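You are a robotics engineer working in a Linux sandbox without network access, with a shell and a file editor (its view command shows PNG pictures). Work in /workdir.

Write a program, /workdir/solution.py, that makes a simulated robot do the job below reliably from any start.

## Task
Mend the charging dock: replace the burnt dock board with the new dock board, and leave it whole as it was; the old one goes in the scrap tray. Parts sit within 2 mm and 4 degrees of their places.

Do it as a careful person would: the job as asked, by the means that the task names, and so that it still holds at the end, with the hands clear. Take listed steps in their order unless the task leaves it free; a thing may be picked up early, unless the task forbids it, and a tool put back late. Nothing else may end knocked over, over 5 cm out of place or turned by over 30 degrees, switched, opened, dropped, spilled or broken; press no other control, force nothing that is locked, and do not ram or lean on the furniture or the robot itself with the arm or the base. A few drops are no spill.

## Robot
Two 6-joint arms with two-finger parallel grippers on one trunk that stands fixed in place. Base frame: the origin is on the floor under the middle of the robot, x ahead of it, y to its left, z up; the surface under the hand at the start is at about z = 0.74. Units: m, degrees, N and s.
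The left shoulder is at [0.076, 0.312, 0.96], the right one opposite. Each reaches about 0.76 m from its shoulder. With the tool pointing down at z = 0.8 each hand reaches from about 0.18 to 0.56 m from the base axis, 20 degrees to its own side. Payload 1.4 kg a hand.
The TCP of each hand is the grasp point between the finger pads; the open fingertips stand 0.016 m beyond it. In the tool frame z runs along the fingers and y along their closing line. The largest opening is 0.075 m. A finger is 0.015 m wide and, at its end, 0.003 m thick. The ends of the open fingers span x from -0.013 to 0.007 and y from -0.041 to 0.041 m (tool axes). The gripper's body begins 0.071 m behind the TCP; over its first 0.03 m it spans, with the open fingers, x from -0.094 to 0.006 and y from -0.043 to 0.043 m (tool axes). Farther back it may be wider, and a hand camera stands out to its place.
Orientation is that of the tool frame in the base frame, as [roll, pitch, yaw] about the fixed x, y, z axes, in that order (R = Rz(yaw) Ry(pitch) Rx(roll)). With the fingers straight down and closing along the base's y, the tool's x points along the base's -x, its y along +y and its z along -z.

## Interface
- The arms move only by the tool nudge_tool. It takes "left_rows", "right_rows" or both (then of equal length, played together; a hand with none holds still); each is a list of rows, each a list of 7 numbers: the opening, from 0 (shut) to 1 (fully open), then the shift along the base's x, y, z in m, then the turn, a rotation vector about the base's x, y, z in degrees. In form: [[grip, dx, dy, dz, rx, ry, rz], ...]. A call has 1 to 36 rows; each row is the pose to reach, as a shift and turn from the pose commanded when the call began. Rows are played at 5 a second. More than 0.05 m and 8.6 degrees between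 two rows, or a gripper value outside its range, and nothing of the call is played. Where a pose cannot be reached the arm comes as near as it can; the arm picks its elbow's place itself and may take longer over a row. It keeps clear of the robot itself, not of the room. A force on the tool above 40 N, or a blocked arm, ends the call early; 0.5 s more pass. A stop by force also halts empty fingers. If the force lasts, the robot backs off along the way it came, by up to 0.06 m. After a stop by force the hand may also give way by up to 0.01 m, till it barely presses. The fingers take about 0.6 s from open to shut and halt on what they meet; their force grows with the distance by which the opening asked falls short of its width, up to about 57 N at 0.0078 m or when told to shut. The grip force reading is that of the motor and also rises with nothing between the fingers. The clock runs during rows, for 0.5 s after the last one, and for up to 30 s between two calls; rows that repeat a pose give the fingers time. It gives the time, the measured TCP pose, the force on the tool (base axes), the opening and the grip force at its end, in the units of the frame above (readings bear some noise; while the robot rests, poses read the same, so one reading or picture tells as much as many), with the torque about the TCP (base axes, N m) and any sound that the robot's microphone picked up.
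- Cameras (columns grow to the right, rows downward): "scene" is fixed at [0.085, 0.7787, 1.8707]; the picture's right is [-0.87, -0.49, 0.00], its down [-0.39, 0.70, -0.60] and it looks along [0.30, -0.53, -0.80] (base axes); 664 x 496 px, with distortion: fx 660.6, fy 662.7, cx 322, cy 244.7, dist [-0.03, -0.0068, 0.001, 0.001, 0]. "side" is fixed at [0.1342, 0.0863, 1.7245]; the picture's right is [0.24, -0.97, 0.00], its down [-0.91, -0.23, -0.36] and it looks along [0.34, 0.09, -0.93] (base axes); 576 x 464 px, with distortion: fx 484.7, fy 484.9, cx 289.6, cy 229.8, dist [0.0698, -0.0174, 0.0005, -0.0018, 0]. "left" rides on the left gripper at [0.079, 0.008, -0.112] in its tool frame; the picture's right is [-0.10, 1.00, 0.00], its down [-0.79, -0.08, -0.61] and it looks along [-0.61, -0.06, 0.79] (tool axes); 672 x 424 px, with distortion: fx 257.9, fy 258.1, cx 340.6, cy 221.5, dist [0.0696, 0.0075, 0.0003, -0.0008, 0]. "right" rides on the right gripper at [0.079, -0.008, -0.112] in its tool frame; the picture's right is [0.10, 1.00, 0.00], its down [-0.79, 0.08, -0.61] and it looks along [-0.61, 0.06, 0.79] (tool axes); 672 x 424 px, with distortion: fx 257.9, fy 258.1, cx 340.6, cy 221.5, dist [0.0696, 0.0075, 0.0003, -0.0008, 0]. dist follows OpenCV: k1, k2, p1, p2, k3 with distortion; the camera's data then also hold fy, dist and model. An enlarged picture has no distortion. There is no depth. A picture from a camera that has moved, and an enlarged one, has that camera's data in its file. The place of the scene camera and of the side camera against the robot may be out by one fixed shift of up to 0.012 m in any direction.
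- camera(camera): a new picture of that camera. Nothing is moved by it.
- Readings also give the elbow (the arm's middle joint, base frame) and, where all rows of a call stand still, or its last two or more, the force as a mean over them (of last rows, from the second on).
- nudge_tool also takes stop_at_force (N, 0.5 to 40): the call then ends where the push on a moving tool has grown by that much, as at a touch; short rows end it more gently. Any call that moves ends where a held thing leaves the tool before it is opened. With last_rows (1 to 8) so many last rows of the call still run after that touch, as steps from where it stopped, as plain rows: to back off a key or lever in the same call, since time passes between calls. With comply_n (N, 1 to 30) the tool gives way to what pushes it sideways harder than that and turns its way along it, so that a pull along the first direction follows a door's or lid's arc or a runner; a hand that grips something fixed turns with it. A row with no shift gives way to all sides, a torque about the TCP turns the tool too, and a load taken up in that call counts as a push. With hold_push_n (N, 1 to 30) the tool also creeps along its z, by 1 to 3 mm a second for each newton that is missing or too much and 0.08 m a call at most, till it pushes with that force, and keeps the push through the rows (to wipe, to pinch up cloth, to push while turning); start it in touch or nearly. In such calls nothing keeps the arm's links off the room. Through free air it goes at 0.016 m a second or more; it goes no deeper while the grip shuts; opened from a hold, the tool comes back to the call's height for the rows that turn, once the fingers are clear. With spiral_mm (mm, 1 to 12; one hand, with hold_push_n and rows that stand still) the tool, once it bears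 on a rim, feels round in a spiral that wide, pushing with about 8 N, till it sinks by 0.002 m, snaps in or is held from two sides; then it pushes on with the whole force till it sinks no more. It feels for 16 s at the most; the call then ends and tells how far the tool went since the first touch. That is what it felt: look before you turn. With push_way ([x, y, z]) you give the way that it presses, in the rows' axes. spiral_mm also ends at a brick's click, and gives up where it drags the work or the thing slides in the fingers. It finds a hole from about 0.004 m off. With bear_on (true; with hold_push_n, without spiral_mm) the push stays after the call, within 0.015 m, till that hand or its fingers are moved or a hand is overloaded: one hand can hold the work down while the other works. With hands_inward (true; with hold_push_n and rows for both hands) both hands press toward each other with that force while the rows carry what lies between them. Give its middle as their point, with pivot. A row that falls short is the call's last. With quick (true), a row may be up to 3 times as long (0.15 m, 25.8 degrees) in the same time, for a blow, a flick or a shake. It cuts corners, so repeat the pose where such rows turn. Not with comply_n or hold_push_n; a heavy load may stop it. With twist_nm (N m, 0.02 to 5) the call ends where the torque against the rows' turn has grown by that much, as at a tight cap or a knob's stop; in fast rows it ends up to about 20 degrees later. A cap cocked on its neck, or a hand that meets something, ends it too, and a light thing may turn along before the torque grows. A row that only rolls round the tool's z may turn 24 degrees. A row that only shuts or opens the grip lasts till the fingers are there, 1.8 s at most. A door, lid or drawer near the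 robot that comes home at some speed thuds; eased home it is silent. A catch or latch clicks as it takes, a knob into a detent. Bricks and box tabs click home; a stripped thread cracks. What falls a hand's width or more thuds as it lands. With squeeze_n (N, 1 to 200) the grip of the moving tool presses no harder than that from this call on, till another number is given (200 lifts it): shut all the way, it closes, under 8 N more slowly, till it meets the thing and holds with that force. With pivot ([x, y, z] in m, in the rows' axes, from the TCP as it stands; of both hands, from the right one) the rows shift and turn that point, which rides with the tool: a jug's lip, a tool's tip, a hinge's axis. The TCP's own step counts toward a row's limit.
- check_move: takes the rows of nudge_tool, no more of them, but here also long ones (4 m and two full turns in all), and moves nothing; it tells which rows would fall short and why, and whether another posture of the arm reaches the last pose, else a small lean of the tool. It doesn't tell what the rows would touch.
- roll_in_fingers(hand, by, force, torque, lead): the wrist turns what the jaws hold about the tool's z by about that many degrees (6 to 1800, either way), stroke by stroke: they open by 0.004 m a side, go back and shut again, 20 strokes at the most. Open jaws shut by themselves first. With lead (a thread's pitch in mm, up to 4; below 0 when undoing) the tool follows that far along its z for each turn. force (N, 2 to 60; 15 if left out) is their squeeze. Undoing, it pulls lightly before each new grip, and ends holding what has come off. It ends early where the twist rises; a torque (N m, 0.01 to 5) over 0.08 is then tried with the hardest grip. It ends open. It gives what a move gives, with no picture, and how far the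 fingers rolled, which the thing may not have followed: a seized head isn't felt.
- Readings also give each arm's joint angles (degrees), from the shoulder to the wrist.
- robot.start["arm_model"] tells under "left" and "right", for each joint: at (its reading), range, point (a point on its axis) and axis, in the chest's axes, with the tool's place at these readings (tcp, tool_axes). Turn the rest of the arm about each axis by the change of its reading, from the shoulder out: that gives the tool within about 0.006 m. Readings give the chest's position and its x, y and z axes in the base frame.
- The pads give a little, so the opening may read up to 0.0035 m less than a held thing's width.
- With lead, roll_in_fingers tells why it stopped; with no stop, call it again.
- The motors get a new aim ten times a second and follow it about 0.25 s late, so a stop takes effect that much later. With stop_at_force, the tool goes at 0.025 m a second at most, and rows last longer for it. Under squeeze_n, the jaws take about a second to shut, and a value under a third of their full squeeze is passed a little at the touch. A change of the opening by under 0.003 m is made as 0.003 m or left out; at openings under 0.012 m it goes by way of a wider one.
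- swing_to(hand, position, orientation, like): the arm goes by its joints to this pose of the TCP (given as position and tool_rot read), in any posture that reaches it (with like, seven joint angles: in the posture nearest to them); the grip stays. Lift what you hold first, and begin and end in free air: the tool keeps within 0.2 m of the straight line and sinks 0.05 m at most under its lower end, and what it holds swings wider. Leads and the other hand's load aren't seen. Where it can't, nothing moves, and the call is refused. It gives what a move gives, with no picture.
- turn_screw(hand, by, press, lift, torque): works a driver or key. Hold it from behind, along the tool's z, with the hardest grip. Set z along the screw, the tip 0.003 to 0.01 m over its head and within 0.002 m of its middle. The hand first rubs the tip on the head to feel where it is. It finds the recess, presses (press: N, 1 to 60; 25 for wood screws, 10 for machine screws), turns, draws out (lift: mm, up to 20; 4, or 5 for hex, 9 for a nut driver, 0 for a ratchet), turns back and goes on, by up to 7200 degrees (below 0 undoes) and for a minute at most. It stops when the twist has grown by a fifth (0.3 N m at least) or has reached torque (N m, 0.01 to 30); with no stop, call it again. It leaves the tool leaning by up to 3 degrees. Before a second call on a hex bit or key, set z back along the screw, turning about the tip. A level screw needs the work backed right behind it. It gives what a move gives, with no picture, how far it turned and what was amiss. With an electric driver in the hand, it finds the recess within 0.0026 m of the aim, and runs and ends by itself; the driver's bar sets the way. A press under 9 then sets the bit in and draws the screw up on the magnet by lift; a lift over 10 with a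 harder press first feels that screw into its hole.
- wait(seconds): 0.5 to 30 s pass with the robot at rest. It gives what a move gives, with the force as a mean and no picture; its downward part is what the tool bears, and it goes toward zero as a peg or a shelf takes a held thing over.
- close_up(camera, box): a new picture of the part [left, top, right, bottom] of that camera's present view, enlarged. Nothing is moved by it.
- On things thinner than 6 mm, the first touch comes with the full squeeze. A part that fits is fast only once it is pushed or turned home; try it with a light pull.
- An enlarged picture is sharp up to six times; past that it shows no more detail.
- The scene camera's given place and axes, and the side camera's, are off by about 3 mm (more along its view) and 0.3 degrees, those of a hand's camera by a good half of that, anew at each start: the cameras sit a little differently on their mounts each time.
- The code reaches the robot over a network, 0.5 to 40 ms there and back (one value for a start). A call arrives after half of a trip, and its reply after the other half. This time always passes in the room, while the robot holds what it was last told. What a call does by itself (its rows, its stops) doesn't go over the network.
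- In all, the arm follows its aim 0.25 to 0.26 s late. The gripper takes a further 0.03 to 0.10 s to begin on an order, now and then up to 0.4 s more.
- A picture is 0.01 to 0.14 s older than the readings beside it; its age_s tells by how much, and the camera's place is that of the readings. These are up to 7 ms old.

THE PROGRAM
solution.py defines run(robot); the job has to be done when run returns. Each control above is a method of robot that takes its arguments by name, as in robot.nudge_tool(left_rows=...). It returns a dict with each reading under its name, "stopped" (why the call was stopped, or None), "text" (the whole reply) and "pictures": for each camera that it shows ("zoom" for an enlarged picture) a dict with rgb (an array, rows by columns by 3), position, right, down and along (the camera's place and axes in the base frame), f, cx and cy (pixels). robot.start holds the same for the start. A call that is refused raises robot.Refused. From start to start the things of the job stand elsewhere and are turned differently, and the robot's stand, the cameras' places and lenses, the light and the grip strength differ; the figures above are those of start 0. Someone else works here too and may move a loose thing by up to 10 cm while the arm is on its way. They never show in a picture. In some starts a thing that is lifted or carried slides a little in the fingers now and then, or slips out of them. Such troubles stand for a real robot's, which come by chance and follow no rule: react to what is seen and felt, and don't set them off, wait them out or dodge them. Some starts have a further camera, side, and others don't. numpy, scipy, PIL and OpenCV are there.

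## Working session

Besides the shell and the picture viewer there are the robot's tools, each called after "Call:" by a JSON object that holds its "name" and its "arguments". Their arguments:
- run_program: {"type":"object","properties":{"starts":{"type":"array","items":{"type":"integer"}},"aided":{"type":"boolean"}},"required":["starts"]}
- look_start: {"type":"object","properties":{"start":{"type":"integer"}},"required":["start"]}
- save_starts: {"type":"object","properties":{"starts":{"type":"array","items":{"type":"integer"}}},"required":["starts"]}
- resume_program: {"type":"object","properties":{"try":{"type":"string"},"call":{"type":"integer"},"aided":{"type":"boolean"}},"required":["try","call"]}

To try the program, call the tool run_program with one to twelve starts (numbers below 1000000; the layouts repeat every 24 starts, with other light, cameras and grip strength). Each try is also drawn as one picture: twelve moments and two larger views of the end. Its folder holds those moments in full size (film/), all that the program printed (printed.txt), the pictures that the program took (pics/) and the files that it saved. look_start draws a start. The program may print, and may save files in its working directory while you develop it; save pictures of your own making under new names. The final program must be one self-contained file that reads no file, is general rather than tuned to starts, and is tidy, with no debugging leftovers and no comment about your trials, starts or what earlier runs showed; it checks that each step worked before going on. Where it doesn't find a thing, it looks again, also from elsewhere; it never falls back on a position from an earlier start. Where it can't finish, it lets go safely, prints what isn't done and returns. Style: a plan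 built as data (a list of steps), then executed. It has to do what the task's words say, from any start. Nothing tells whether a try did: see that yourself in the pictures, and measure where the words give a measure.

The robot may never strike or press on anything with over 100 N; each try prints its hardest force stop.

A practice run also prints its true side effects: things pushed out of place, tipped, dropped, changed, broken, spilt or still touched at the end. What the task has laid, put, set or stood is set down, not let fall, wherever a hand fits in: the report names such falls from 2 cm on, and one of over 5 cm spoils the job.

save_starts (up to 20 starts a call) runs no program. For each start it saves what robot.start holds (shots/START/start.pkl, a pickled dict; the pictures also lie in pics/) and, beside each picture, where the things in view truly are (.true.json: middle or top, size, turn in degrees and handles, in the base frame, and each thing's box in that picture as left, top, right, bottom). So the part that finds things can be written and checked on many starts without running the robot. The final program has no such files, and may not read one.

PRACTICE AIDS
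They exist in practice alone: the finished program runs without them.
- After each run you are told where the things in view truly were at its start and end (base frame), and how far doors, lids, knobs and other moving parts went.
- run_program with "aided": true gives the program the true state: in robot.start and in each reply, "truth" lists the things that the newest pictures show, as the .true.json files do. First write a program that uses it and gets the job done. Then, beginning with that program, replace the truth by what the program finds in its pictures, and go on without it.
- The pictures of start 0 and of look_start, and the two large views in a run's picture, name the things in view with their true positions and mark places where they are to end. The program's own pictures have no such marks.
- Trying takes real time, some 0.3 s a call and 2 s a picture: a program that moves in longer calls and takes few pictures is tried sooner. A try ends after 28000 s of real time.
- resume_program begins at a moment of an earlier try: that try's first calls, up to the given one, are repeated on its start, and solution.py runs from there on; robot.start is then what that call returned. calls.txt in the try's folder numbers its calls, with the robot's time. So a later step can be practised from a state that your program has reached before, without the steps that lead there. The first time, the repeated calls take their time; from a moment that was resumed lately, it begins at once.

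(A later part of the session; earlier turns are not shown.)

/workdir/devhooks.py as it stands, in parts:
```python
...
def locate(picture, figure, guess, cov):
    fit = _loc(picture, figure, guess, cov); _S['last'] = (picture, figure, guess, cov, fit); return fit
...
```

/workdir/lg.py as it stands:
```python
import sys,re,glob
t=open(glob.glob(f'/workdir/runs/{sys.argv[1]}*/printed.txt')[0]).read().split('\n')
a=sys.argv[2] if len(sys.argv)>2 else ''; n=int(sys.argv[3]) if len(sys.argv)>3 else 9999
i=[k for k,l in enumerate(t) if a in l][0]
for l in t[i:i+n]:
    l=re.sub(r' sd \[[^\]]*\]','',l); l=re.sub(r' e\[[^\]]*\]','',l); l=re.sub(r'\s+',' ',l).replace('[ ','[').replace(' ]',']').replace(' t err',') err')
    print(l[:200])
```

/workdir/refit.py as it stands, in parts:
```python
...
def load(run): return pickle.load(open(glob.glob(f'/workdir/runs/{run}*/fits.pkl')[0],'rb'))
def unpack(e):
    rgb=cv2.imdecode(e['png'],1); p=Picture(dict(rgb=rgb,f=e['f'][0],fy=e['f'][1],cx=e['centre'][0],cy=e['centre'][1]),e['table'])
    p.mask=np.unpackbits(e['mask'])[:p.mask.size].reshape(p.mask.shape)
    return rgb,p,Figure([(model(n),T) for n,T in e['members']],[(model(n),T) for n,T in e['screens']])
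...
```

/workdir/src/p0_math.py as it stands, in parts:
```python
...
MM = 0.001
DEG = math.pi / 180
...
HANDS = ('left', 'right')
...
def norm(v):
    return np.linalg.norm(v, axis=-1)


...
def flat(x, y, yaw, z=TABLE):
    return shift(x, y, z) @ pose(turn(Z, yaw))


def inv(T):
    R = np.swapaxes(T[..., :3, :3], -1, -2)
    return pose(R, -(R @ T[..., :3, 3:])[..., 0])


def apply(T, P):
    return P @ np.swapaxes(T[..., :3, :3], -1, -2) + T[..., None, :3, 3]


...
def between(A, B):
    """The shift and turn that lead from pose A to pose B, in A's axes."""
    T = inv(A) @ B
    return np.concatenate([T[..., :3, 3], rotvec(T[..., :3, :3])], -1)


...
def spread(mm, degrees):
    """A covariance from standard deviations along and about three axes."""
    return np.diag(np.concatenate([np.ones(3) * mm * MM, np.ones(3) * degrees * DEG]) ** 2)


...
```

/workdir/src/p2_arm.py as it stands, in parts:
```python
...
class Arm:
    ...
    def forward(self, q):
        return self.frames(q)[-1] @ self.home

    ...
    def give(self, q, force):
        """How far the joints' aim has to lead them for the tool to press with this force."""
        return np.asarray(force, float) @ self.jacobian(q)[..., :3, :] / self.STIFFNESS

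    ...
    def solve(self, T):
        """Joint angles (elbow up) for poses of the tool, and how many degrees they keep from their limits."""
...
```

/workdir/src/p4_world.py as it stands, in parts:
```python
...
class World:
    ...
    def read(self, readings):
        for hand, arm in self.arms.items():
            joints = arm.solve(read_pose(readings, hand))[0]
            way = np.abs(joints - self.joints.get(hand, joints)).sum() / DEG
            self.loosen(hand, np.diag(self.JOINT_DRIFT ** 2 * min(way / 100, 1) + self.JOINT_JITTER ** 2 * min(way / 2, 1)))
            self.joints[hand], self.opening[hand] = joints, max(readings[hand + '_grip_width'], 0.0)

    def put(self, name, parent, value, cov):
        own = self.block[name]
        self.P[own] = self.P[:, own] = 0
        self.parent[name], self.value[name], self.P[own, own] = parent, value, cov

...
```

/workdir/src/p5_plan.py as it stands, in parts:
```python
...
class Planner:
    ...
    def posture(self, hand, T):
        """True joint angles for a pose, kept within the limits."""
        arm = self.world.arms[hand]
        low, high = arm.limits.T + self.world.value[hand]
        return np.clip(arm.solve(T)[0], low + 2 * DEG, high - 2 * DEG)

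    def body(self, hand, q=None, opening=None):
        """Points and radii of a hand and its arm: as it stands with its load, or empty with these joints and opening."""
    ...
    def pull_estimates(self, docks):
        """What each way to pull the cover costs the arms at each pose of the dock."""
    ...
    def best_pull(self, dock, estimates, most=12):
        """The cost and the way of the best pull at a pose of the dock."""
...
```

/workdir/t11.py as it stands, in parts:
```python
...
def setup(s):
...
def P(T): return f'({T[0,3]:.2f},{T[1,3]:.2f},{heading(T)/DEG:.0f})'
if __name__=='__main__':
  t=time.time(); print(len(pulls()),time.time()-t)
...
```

View /workdir/v/a.png

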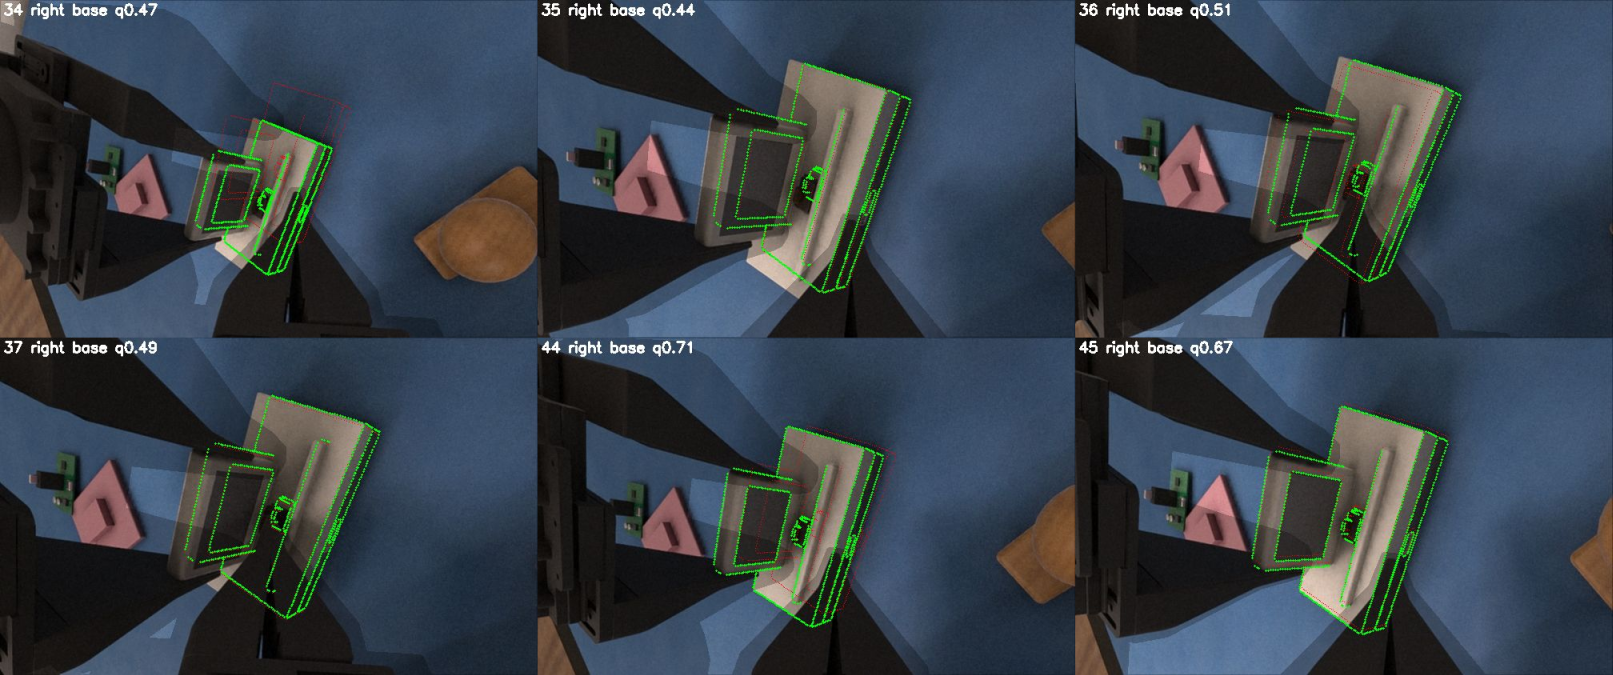

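```bash
cd /workdir && cat > t19.py <<'E'
from refit import *
rng=np.random.default_rng(2); rows=[]
for run in sys.argv[1:]:
  L=load(run)
  for e in L[8::3]:
    if e['name'] in('leaflet','rest','stamp','tray') or e['camera'] not in HANDS: continue
    rgb,p,fig=unpack(e); T=e['fit']
    if not e['good']: continue
    d=rng.choice([8,14,22,35]); a=rng.uniform(0,7)
    g=T@flat(d*MM*math.cos(a),d*MM*math.sin(a),rng.normal()*4*DEG,0)
    cov=e['cov'] if np.trace(e['cov'][:3,:3])<(6*MM)**2 else spread(2,1)
    f=locate(p,fig,g,cov); wide=0
    if f.quality<.57:
        w=locate(p,fig,g,cov+spread((6,6,1),(1.5,1.5,6)))
        if w.quality>f.quality+.07 and w.share>.7*f.share: f=w; wide=1
    err=norm(apply(f.pose,fig.corners)-apply(T,fig.corners)).mean()*1000
    x=between(g,f.pose); m=x@np.linalg.solve(cov+spread(.3,.3),x)
    if err>2.5: print(run[-7:],e['pic'],e['name'],f"d{d} true q{e['q']:.2f} -> q{f.quality:.2f} c{f.colour:.2f} s{f.share:.2f} err{err:.0f} m{m:.0f} w{wide}",flush=True)
    rows.append((d,err>2.5))
rows=np.array(rows); print([(d,rows[rows[:,0]==d,1].mean().round(2),(rows[:,0]==d).sum()) for d in (8,14,22,35)])
E
(python3 t19.py 022_start31 022_start25 > v/a.txt &); python3 t19.py 022_start36 022_start33 > v/b.txt; sleep 5; cat v/a.txt v/b.txt | sort -t'>' -k2 -r | head -70
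```

```text
start36 53 cover d35 true q0.53 -> q0.72 c0.68 s0.81 err11 m441 w1
start36 69 burnt board d14 true q0.68 -> q0.62 c0.52 s0.63 err4 m49 w1
start25 107 base d8 true q0.60 -> q0.56 c0.42 s0.26 err6 m32 w0
start25 83 base d35 true q0.71 -> q0.52 c0.46 s0.52 err24 m489 w1
start33 123 base d14 true q0.53 -> q0.46 c0.39 s0.26 err9 m86 w1
start31 125 base d14 true q0.42 -> q0.43 c0.61 s0.70 err3 m46 w0
start31 94 base d35 true q0.57 -> q0.43 c0.54 s0.57 err23 m217 w1
start36 57 base d35 true q0.59 -> q0.42 c0.78 s1.00 err7 m477 w1
start33 72 burnt board d22 true q0.57 -> q0.39 c0.49 s0.68 err11 m106 w1
start31 110 weight d35 true q0.70 -> q0.38 c0.78 s0.78 err11 m2754 w1
start33 92 new board d35 true q0.42 -> q0.38 c0.53 s1.00 err34 m5004 w1
start36 30 cover d35 true q0.73 -> q0.32 c0.72 s0.81 err12 m929 w1
start31 116 cover d35 true q0.69 -> q0.31 c0.78 s0.99 err4 m802 w1
start36 144 base d22 true q0.44 -> q0.31 c0.40 s0.29 err15 m70 w1
start31 76 new board d35 true q0.63 -> q0.29 c0.14 s0.83 err39 m283 w1
start31 58 burnt board d35 true q0.49 -> q0.28 c0.55 s0.95 err32 m404 w1
start36 97 base d35 true q0.59 -> q0.28 c0.45 s0.74 err34 m30 w0
start33 37 base d35 true q0.68 -> q0.27 c0.39 s0.60 err23 m151 w1
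start25 32 base d35 true q0.74 -> q0.27 c0.35 s0.96 err23 m173 w1
start36 23 base d35 true q0.74 -> q0.23 c0.43 s0.96 err25 m90 w1
start31 100 weight d35 true q0.71 -> q0.22 c0.08 s0.87 err42 m40 w1
start33 126 base d35 true q0.45 -> q0.21 c0.32 s0.06 err35 m0 w0
start36 110 weight d35 true q0.66 -> q0.19 c0.12 s0.74 err42 m286 w1
start25 109 cover d35 true q0.83 -> q0.18 c0.40 s0.86 err35 m176 w1
start25 110 base d14 true q0.54 -> q0.09 c0.39 s0.43 err10 m8 w0
[(8, np.float64(0.05), np.int64(19)), (14, np.float64(0.07), np.int64(28)), (22, np.float64(0.0), np.int64(21)), (35, np.float64(0.41), np.int64(22))]
[(8, np.float64(0.0), np.int64(22)), (14, np.float64(0.07), np.int64(28)), (22, np.float64(0.09), np.int64(22)), (35, np.float64(0.41), np.int64(22))]
```

```bash
cd /workdir && python3 lg.py 022_start33 "TIP" 22 | cut -c1-250; grep '!!' runs/022_start33/printed.txt | cut -c1-420;  python3 lg.py 022_start33 "TIP 0.40" 14 | cut -c1-200; grep -h "^  bear" runs/021*/printed.txt runs/022_start{25,27,29,31,36}/printed.txt | grep "right.*left\|left.*right" | cut -c1-160 | awk 'NR%5==0'
```

```text
TIP -0.7988742523719744 1.9297814966737978 -3.590575183989517
 bear c85 right -3.0 F[0.5, -0.9, -1.1] [364.9 -103.7 802.8] w55.2 left 5.0 F[-1.7, 0.9, 5.7] [345.2 -104. 781.1] w0.0
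 bear c86 right -4.5 F[-0.8, -1.6, -4.3] [364.8 -103.6 803.] w55.2 left 6.5 F[-0.2, 0.7, 7.4] [345.1 -104.1 781.] w0.0
 bear c87 right -6.0 F[-4.0, -2.7, -6.9] [365.7 -104.6 803.] w55.2 left 8.0 F[0.1, -0.2, 7.3] [345. -103.9 780.7] w0.0
 bear c88 right -7.5 F[2.2, 0.7, -7.1] [366.2 -104.6 804.] w55.2 left 9.5 F[0.1, -0.6, 7.8] [344.8 -104. 780.3] w0.0
 !! 89 nudge_tool None ['right hand out of reach, approached as far as the arm can: row 1 (row 1: the arm would meet the other arm; short by 0.006 m and 0.0 degrees)']
 bear c89 right -9.0 F[-0.1, -0.8, -5.8] [365.4 -103.7 803.7] w55.2 left 11.0 F[-1.2, -0.6, 10.8] [345. -103.8 780.1] w0.0
 !! 90 nudge_tool stopped in row 1 (left hand): the arm was blocked (hand on something outside); the commanded pose is now the measured one []
 bear c91 right 0 F[1.2, -0.3, -0.6] [365.1 -104.1 802.5] w55.2 left 0 F[-0.4, 0.0, 0.3] [345.9 -104.4 782.8] w0.0
While trying to pull the cover off: a move was stopped (stopped in row 1 (left hand): the arm was blocked (hand on something outside); the commanded pose is now the measured one)
While trying to pull the cover off: the left hand has no free way
 travel c95 left (250,330,227.3 y155.2 t179.3) err [-0.4 0.1 -2.7]
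 fingers c96 right (0.0732,) -> 73.1 0.1N
 travel c98 right (250,-329,232.1 y-155.2 t179.9) err [-0.1 1. 2.1]
 fingers c101 right (0.075,) -> 73.1 0.2N
 travel c102 right (364,-105,120.8 y178.4 t168.7) err [-0.5 -0.2 -0.]
 see#42 c103 right base ok q0.65 s0.98 c0.94 inn [0.7 1.6 0.8 0.2 0. 0.2] (353,-104,0.0 y-91.5 t0.0) err [-2. -5. 0.2] -1.5 tt0 
 see#42 c103 right cover ok q0.78 s0.92 c0.94 inn [0. -0.1 -0. -0.2 0. 0.] (353,-104,10.1 y-91.5 t0.3) err [-2.1 -5. -0.1] -1.5 tt0 [-0. 0.1 -0.1 0.3 0.1 0.]
 settle c104 right (365,-103,100.8 y178.7) err [-0.1 0.9 0.1] 0.3 F[-0.3, -0.2, 1.2]
 see#43 c105 right base ok q0.77 s0.98 c0.93 inn [0.4 0.3 -0.4 0.1 -0. -0.] (353,-104,0.0 y-91.5 t0.0) err [-2.2 -5.1 0.2] -1.5 tt0 
 see#43 c105 right cover ok q0.82 s0.92 c0.93 inn [0. -0. -0.1 -0. 0. -0.] (353,-104,10.1 y-91.5 t0.3) err [-2.3 -5.1 -0.1] -1.5 tt0 [0. 0.1 -0.1 0.3 0.1 0.]
 settle c106 right (365,-105,80.9 y178.7) err [0.5 -0.2 0.1] 0.2 F[-0.3, 0.2, 0.2]
   !! 89 nudge_tool None ['right hand out of reach, approached as far as the arm can: row 1 (row 1: the arm would meet the other arm; short by 0.006 m and 0.0 degrees)']
   !! 90 nudge_tool stopped in row 1 (left hand): the arm was blocked (hand on something outside); the commanded pose is now the measured one []
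   !! 137 nudge_tool None ['right hand out of reach, approached as far as the arm can: row 1 (row 1: the arm would meet the other arm; short by 0.004 m and 0.0 degrees)']
   !! 138 nudge_tool None ['right hand out of reach, approached as far as the arm can: row 1 (row 1: the arm would meet the other arm; short by 0.003 m and 0.0 degrees)']
   !! 140 nudge_tool None ['heard: pop']
   !! 395 nudge_tool None ['heard: snap']
TIP 0.4058791182562787 1.1598954141032944 -3.4726284673291947
 bear c132 right -3.0 F[-1.1, 0.1, -4.2] [365.1 -105.1 802.7] w55.2 left 5.0 F[-1.5, 2.8, 6.2] [343.3 -105.7 781.3] w0.0
 bear c133 right -4.5 F[-0.6, 0.2, -4.0] [364.8 -104.6 803.2] w55.2 left 6.5 F[0.0, -0.8, 6.4] [344.2 -105.2 780.6] w0.0
 bear c134 right -6.0 F[-0.1, 0.1, -5.4] [365.2 -105.1 803.5] w55.2 left 8.0 F[0.0, -0.5, 7.7] [344.2 -105.1 780.4] w0.0
 bear c135 right -7.5 F[2.1, 1.5, -5.4] [365.3 -105.3 804.] w55.2 left 9.5 F[-0.5, 2.4, 9.6] [343.9 -105.2 779.9] w0.0
 bear c136 right -9.0 F[-0.8, -0.5, -8.1] [365.2 -105.4 804.1] w55.2 left 11.0 F[-0.2, -0.2, 11.2] [344. -104.7 779.7] w0.0
 !! 137 nudge_tool None ['right hand out of reach, approached as far as the arm can: row 1 (row 1: the arm would meet the other arm; short by 0.004 m and 0.0 degrees)']
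 bear c137 right -10.5 F[-1.4, 0.5, -8.5] [365.2 -105.4 804.1] w55.2 left 12.5 F[0.3, -2.0, 11.7] [344.3 -104.6 779.6] w0.0
 !! 138 nudge_tool None ['right hand out of reach, approached as far as the arm can: row 1 (row 1: the arm would meet the other arm; short by 0.003 m and 0.0 degrees)']
 bear c138 right -12.0 F[-1.7, -0.9, -9.8] [365.2 -105.4 803.9] w55.2 left 14.0 F[-0.2, 0.1, 11.7] [343.7 -104.6 779.4] w0.0
 bear c139 right -13.5 F[-1.1, 0.3, -11.9] [365.3 -105.4 804.3] w55.2 left 15.5 F[-0.3, -0.1, 13.1] [344.1 -104.4 779.2] w0.0
 !! 140 nudge_tool None ['heard: pop']
 bear c140 right -15.0 F[-0.7, -0.5, -8.8] [367.7 -104.2 810.1] w55.2 left 17.0 F[-0.5, 0.4, 14.4] [346.2 -104.4 777.7] w0.0
 bear c141 right 0 F[-0.8, 1.3, 2.0] [367.9 -104.6 807.9] w55.2 left 0 F[-0.9, 1.9, 0.0] [347.1 -105.6 782.] w0.0
  bear c89 left -9.0 F[-1.2, 1.4, -9.7] [366.  -35.6 803.5] w55.2 right 11.0 F[0.4, -0.7, 10.8] [353.5 -50.9 779.7] w0.0
  bear c94 left 0 F[1.4, 0.3, 0.4] [368.  -33.5 808.5] w55.2 right 0 F[-1.5, -1.4, 4.2] [357.8 -48.  783.3] w0.0
  bear c70 left -9.0 F[3.5, -1.1, -8.6] [450.  152.6 803.2] w55.1 right 11.0 F[-2.2, -1.3, 12.1] [431.5 150.6 780.2] w0.0
  bear c87 left -6.0 F[0.7, 0.1, -3.8] [431.4  47.8 804.3] w55.1 right 8.0 F[1.0, 0.1, 8.1] [412.7  42.3 779.8] w0.0
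  bear c92 left -13.5 F[3.3, -2.3, -9.5] [437.4  47.  811.7] w55.1 right 15.5 F[0.4, -0.2, 14.5] [415.4  39.8 776.3] w0.0
  bear c92 right -7.5 F[0.1, 0.1, -5.9] [421.8   8.9 802.3] w55.1 left 9.5 F[-0.5, -0.3, 8.3] [401.3  12.3 780.9] w0.0
  bear c88 left -6.0 F[-0.8, 0.7, -5.6] [388. -55. 805.] w55.2 right 8.0 F[0.0, 0.5, 7.8] [375.3 -72.1 782.1] w0.0
  bear c82 left -4.5 F[0.6, 0.0, -3.3] [447.9 198.9 802.6] w55.2 right 6.5 F[-0.3, -1.5, 5.9] [429.5 193.1 779.7] w0.0
  bear c87 left 0 F[0.8, -1.0, -1.2] [449.7 199.  806.3] w55.2 right 0 F[0.2, 1.6, 1.6] [431.3 193.6 782.8] w0.0
  bear c93 left -9.0 F[-1.1, 0.1, -8.7] [448.7 219.1 807.2] w55.2 right 11.0 F[-1.3, -0.4, 9.8] [428.7 211.6 776.8] w0.0
  bear c129 left -7.5 F[-2.3, -0.1, -10.6] [426.6 164.6 802.7] w55.2 right 9.5 F[-0.8, 1.4, 9.9] [397.7 155.  778.9] w0.0
```

```bash
cd /workdir && sed -n '84,91p;135,139p' runs/022_start33/calls.txt | cut -c1-400; ls runs/022_start33 | grep -v '^f[0-9]'; ls runs/022_start33/film; cat > t20.py <<'E'
exec(open('t11.py').read().split("if __name__")[0])
for s,dock in ((9,flat(.353,-.104,-91.5*DEG)),(9,flat(.412,.012,-109*DEG)),(9,flat(.44,.21,-51*DEG)),(9,flat(.42,.16,-60*DEG)),(9,flat(.38,-.06,-50*DEG)),(9,flat(.42,.04,-80*DEG))):
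    w=setup(s); pl=Planner(w)
    for n in ('stamp','rest','tray','new board'): w.value.pop(n,None)
    w.put('base',None,dock,spread(1,1))
    c,way=pl.best_pull(dock,pl.pull_estimates(dock[None])[0],40)
    print(P(dock),round(c,1),way.grip.hand,way.grip.tilt,way.path[-1][:3,:3].round(2).tolist())
    for f in (0,9,15,26):
        B=[]
        for hand,T,F,o in ((way.grip.hand,dock@way.grip.pose,f,.055),(way.helper,dock@way.path[-1],-f-2,0.)):
            q=pl.posture(hand,T); q=q+w.arms[hand].give(q,Z*F); B.append(pl.body(hand,q,o)+(w.arms[hand].forward(q),))
        (A,ra,Ta),(Bb,rb,Tb)=B
        D=norm(A[:,None]-Bb[None])-ra[:,None]-rb[None]
        out=[]
        for ma in (ra==0,ra>0):
          for mb in (rb==0,rb>0):
            d=np.where(ma[:,None]&mb[None],D,9); i,j=np.unravel_index(d.argmin(),d.shape)
            out.append(f"{d.min()*1000:.0f} {(apply(inv(Ta),A[i:i+1])[0]*1000).round()} {(apply(inv(Tb),Bb[j:j+1])[0]*1000).round()}".replace('. ',' ').replace('  ',' '))
        print('  ',f,' | '.join(out))
E
python3 t20.py | grep -v leaf
```

```text
84 101.9 s close_up
85 103.2 s nudge_tool
86 104.1 s nudge_tool
87 105.2 s nudge_tool
88 106.2 s nudge_tool
89 107.0 s nudge_tool
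90 107.6 s nudge_tool
91 108.3 s nudge_tool
135 167.5 s nudge_tool
136 168.4 s nudge_tool
137 169.2 s nudge_tool
138 169.9 s nudge_tool
139 170.8 s nudge_tool
calls.txt
film
film.png
fits.pkl
pics
printed.txt
solution.py
00_0s.png
01_20s.png
02_54s.png
03_88s.png
04_129s.png
05_176s.png
06_204s.png
07_263s.png
08_356s.png
09_397s.png
10_459s.png
11_498s.png
(0.35,-0.10,-92) 3.8 right -12 [[-1.0, 0.0, 0.0], [0.0, 0.74, 0.67], [0.0, 0.67, -0.74]]
   0 16 [ 7 -28 16.] [-26  7 -7.] | 23 [ 99 -19 -105.] [ -33  19 -196.] | 110 [ -44  0 -166.] [ -2 43 -66.] | 60 [ 222 -132 -235.] [ -23  39 -226.]
   9 28 [ 7 -28 16.] [-43 43 -62.] | 19 [ 99 -19 -105.] [ -27  34 -230.] | 157 [ -44  0 -166.] [ 8 43 -80.] | 85 [ 222 -133 -214.] [  0  40 -260.]
   15 48 [ 7 28 16.] [ 8 43 -80.] | 29 [ 99  3 -105.] [ -3  35 -263.] | 183 [ -44  0 -166.] [ -35  29 -170.] | 101 [ 220 -133 -200.] [ -3  35 -263.]
   26 91 [ 7 -28 16.] [ -53  29 -170.] | 48 [ 99  3 -105.] [ 17  26 -300.] | 220 [ -44  0 -166.] [ -35  29 -170.] | 124 [ 216 -135 -174.] [ 42  27 -332.]
(0.41,0.01,-109) 2.8 right 0 [[-0.95, 0.21, -0.23], [0.0, 0.74, 0.67], [0.31, 0.64, -0.71]]
   0 20 [ 7 -28 16.] [-21 10 -14.] | 29 [ 99 -19 -133.] [ -4  16 -227.] | 96 [ -44  0 -166.] [ 8 43 -80.] | 91 [ 43 -125 -298.] [ 39  34 -293.]
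   9 44 [ 7 -28 16.] [ 8 43 -62.] | 32 [ 99 -19 -105.] [ -11  15 -231.] | 152 [ -44  0 -166.] [ 72  19 -133.] | 105 [ 47 -124 -295.] [ 47  31 -337.]
   15 74 [ 7 -28 16.] [ 8 43 -80.] | 39 [ 99 -19 -105.] [  2  16 -270.] | 184 [ -44  0 -166.] [ 99  19 -133.] | 112 [ 50 -123 -292.] [ 55  26 -380.]
   26 128 [ 7 31 16.] [ 99  19 -133.] | 48 [ 99 -19 -105.] [  5  7 -313.] | 249 [ -44  0 -166.] [ -35  29 -170.] | 118 [ 31 -90 -276.] [ 49  3 -427.]
(0.44,0.21,-51) 1.2 left 0 [[0.95, 0.23, 0.21], [-0.0, -0.67, 0.74], [0.31, -0.71, -0.64]]
   0 28 [ 7 28 16.] [-10 -7 -7.] | 37 [ 99  19 -105.] [ -50 -50 -166.] | 111 [ -44  -0 -166.] [ 8 -43 -80.] | 112 [ -44  -0 -166.] [ -50 -50 -166.]
   9 74 [ 7 28 16.] [ 8 -43 -62.] | 70 [ 99  19 -105.] [ -13  -4 -233.] | 185 [ -44  -0 -166.] [ 99 -19 -133.] | 160 [ 157 207 -280.] [ 23  14 -304.]
   15 124 [ 7 28 16.] [ 8 -43 -80.] | 95 [ 99  19 -105.] [ -17  -4 -235.] | 230 [ -44  -0 -166.] [ 99 -19 -133.] | 177 [ 160 207 -276.] [ 33  32 -341.]
   26 194 [ 7 -28 16.] [ 99 -19 -133.] | 137 [ 99  19 -105.] [  4  31 -306.] | 321 [ -44  -0 -166.] [ 99 -19 -133.] | 201 [ 164 207 -267.] [ 31  66 -374.]
(0.42,0.16,-60) 1.2 left 0 [[0.95, 0.21, 0.23], [-0.0, -0.74, 0.67], [0.31, -0.64, -0.71]]
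   0 23 [ 7 31 16.] [-26 -7 -7.] | 30 [ 99  19 -105.] [ -24  -7 -197.] | 100 [ -44  -0 -166.] [ 8 -43 -80.] | 105 [ -44  -0 -166.] [ -61 -47 -166.]
   9 53 [ 7 28 16.] [ 8 -43 -62.] | 37 [ 99  19 -105.] [ -11 -12 -232.] | 160 [ -44  -0 -166.] [ 86 -19 -133.] | 134 [ 160 202 -282.] [ 34  9 -296.]
   15 92 [ 7 28 16.] [ 8 -43 -80.] | 54 [ 99  19 -105.] [ -16 -11 -234.] | 198 [ -44  -0 -166.] [ 99 -19 -133.] | 150 [ 162 202 -277.] [ 26  15 -298.]
   26 152 [ 7 -28 16.] [ 99 -19 -133.] | 87 [ 99  19 -105.] [ 13  26 -301.] | 276 [ -44  -0 -166.] [ 99 -19 -133.] | 175 [ 166 202 -269.] [ 49  60 -365.]
(0.38,-0.06,-50) 1.7 left 0 [[-0.95, 0.21, -0.23], [0.0, 0.74, 0.67], [0.31, 0.64, -0.71]]
   0 19 [ 99  19 -105.] [ 72  3 -133.] | 48 [ 99  -3 -105.] [ -44  0 -166.] | 97 [ -44  -0 -166.] [ 8 43 -80.] | 79 [ -51 -50 -166.] [ -48  50 -166.]
   9 48 [ 7 -28 16.] [-12 43 -62.] | 52 [ 99  -3 -105.] [ -17  3 -235.] | 160 [ -44  -0 -166.] [ 8 43 -80.] | 115 [ -51 -50 -166.] [ -50  50 -166.]
   15 76 [ 7 28 16.] [ 8 43 -80.] | 54 [ 99  -3 -105.] [ -10  15 -274.] | 199 [ -44  -0 -166.] [ 99  3 -133.] | 145 [ -51 -50 -166.] [ -51  50 -166.]
   26 140 [ 7 -28 16.] [ -35  29 -170.] | 55 [ 99  -3 -105.] [ -13  16 -317.] | 252 [ -44  -0 -166.] [ -35  29 -170.] | 152 [ -36  -1 -240.] [ 11  35 -436.]
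(0.42,0.04,-80) 2.4 left 0 [[0.99, 0.12, 0.1], [-0.0, -0.67, 0.74], [0.16, -0.73, -0.66]]
   0 21 [ 7 28 16.] [-26 -7 -7.] | 23 [ 99  19 -105.] [ -25 -13 -195.] | 102 [ -44  -0 -166.] [ 8 -43 -80.] | 97 [ 67  97 -310.] [ 38 -51 -288.]
   9 55 [ 7 28 16.] [-12 -43 -64.] | 30 [ 99  19 -105.] [ -12 -24 -229.] | 166 [ -44  -0 -166.] [ 8 -43 -80.] | 114 [ 71  96 -306.] [ 50 -50 -331.]
   15 87 [ 7 28 16.] [ -2 -43 -76.] | 43 [ 99  19 -105.] [ -16 -22 -231.] | 204 [ -44  -0 -166.] [ -35 -29 -170.] | 123 [ 73  95 -303.] [ 62 -46 -372.]
   26 154 [ 7 -28 16.] [ 72 -19 -133.] | 58 [ 99  -3 -105.] [ 12 -20 -309.] | 257 [ -44  -0 -166.] [ -35 -29 -170.] | 133 [ 77  93 -297.] [ 64 -24 -419.]
```

```bash
cd /workdir && grep -h "new board" runs/022_start29/printed.txt | head -4 | cut -c1-220; for r in runs/02[12]*; do grep -h "new board" $r/printed.txt | head -1 | cut -c1-200; done; for r in runs/02[12]*; do grep -B1 -A1 -h "heard: pop\|heard: snap" $r/printed.txt | grep bear | awk '{printf "%s %s %s | ", $4,$5$6$7, ""}'; echo; done
```

```text
  see#8 c8 side new board ok q0.73 s0.84 c0.80 inn [  0.4   4.4 -15.9   7.2  -6.  -44.7] sd [11.1 11.2  4.4  7.   7.  10. ] (526,423,-16.0 y-94.8 t9.0) err [  3.7   4.  -19.8] 0.2 tt9 
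  find new board True in ['side', 'scene']
STEP seat the new board c182 t373
  leg new board left tilt 8 w10 goal 0 (439,193,4.4 y-60.7 t0.0) t375
  see#8 c8 side new board ok q0.51 s1.00 c0.93 inn [ 0.3  2.5  5.3  0.7 -0.7 45.3] sd [10.9 10.9  4.1  7.   7.  10. ] (414,85,4.3 y150.5 t0.8) err [-9.2  6.4  4.6] 0.5 tt0 
  see#8 c8 side new board ok q0.64 s1.00 c0.83 inn [-0.3 -0.2 -4.9  0.1 -0.2 -2.4] sd [11.5 11.5  4.3  7.   7.  10. ] (567,151,-3.3 y123.3 t0.2) err [ 3.1  5.9 -3. ] 0.3 tt0 
  see#8 c8 scene new board ok q0.64 s1.00 c0.91 inn [-0.3 -0.8 -2.2  0.2  0.3 -0.7] sd [11.1 11.2  4.2  7.   7.  10. ] (549,160,-1.7 y-76.2 t0.4) err [ 0.2  3.8 -1.4] -0.2 tt0 
  see#8 c8 scene new board ok q0.71 s1.00 c0.90 inn [ 0.  -0.1 -2.   0.   0.4 -0.3] sd [11.3 11.3  4.1  7.   7.  10. ] (464,242,-1.8 y49.9 t0.4) err [ 0.1 -9.3 -1.5] -0.1 tt0 
  see#8 c8 side new board ok q0.67 s0.60 c0.90 inn [-0.3 -0.3 -1.8 -0.3  0.3 -0.7] sd [11.6 11.6  4.4  7.   7.  10. ] (694,307,-1.0 y-25.2 t0.5) err [-3.9  4.5 -6.7] -0.2 tt0 
  see#8 c8 side new board ok q0.73 s0.84 c0.80 inn [  0.4   4.4 -15.9   7.2  -6.  -44.7] sd [11.1 11.2  4.4  7.   7.  10. ] (526,423,-16.0 y-94.8 t9.0) err [  3.7   4.  -19.8] 0.2 tt9 
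  see#8 c8 scene new board ok q0.72 s0.85 c0.90 inn [  1.9   1.    1.8   3.8   7.4 -48.7] sd [11.1 11.   4.1  7.   7.  10. ] (685,337,1.6 y83.6 t8.1) err [-8.1  6.7 -2.2] 0.6 tt8 
  see#8 c8 scene new board ok q0.66 s0.67 c0.90 inn [ 4.3  0.4  5.6 12.7  1.6 -1.3] sd [11.9 12.   4.3  7.   7.  10. ] (508,386,3.2 y150.0 t12.7) err [ 7.1 -0.4 -1.8] -0.0 tt13 
  see#8 c8 scene new board ok q0.65 s0.88 c0.90 inn [ 3.8  1.2  2.1  3.9 -4.6 -0.7] sd [11.1 11.   4.2  7.   7.  10. ] (596,343,1.6 y130.4 t6.0) err [ 1.   3.3 -2.1] 0.4 tt6 
-13.5 F[0.6,0.9,-12.3]  | -15.0 F[1.8,-1.3,-13.0]  | 21.5 F[0.5,1.2,20.0]  | 24.0 F[0.4,-0.2,23.7]  | 
-9.0 F[3.5,-1.1,-8.6]  | -10.5 F[-3.3,1.2,-9.2]  | 16.5 F[0.5,-1.0,17.9]  | 19.0 F[2.3,-1.5,20.4]  | 
-12.0 F[0.0,1.1,-11.5]  | -13.5 F[3.3,-2.3,-9.5]  | 19.0 F[0.5,-0.5,17.5]  | 21.5 F[1.8,-0.6,20.3]  | 
-7.5 F[0.1,0.1,-5.9]  | -9.0 F[-0.2,-1.0,-9.8]  | 11.5 F[0.0,-0.8,11.7]  | 14.0 F[0.7,1.5,14.6]  | 
-7.5 F[1.3,-1.1,-6.5]  | -9.0 F[1.8,-3.1,-7.3]  | 
-9.0 F[-0.3,-0.2,-9.1]  | -10.5 F[-0.5,0.7,-9.2]  | 14.0 F[-1.8,-0.6,14.4]  | 16.5 F[-0.4,0.2,17.0]  | 
-7.5 F[1.8,-0.4,-5.6]  | -9.0 F[-1.1,0.1,-8.7]  | 14.0 F[0.2,-0.1,13.3]  | 16.5 F[-1.2,-0.7,15.4]  | 
-13.5 F[-1.1,0.3,-11.9]  | -15.0 F[-0.7,-0.5,-8.8]  | 19.0 F[0.3,1.7,18.5]  | 21.5 F[1.7,0.9,19.2]  | 
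-7.5 F[-2.3,-0.1,-10.6]  | -9.0 F[-1.8,-0.2,-10.1]  | 11.5 F[-0.3,-0.8,11.9]  | 14.0 F[0.9,-0.3,12.9]  | 
```

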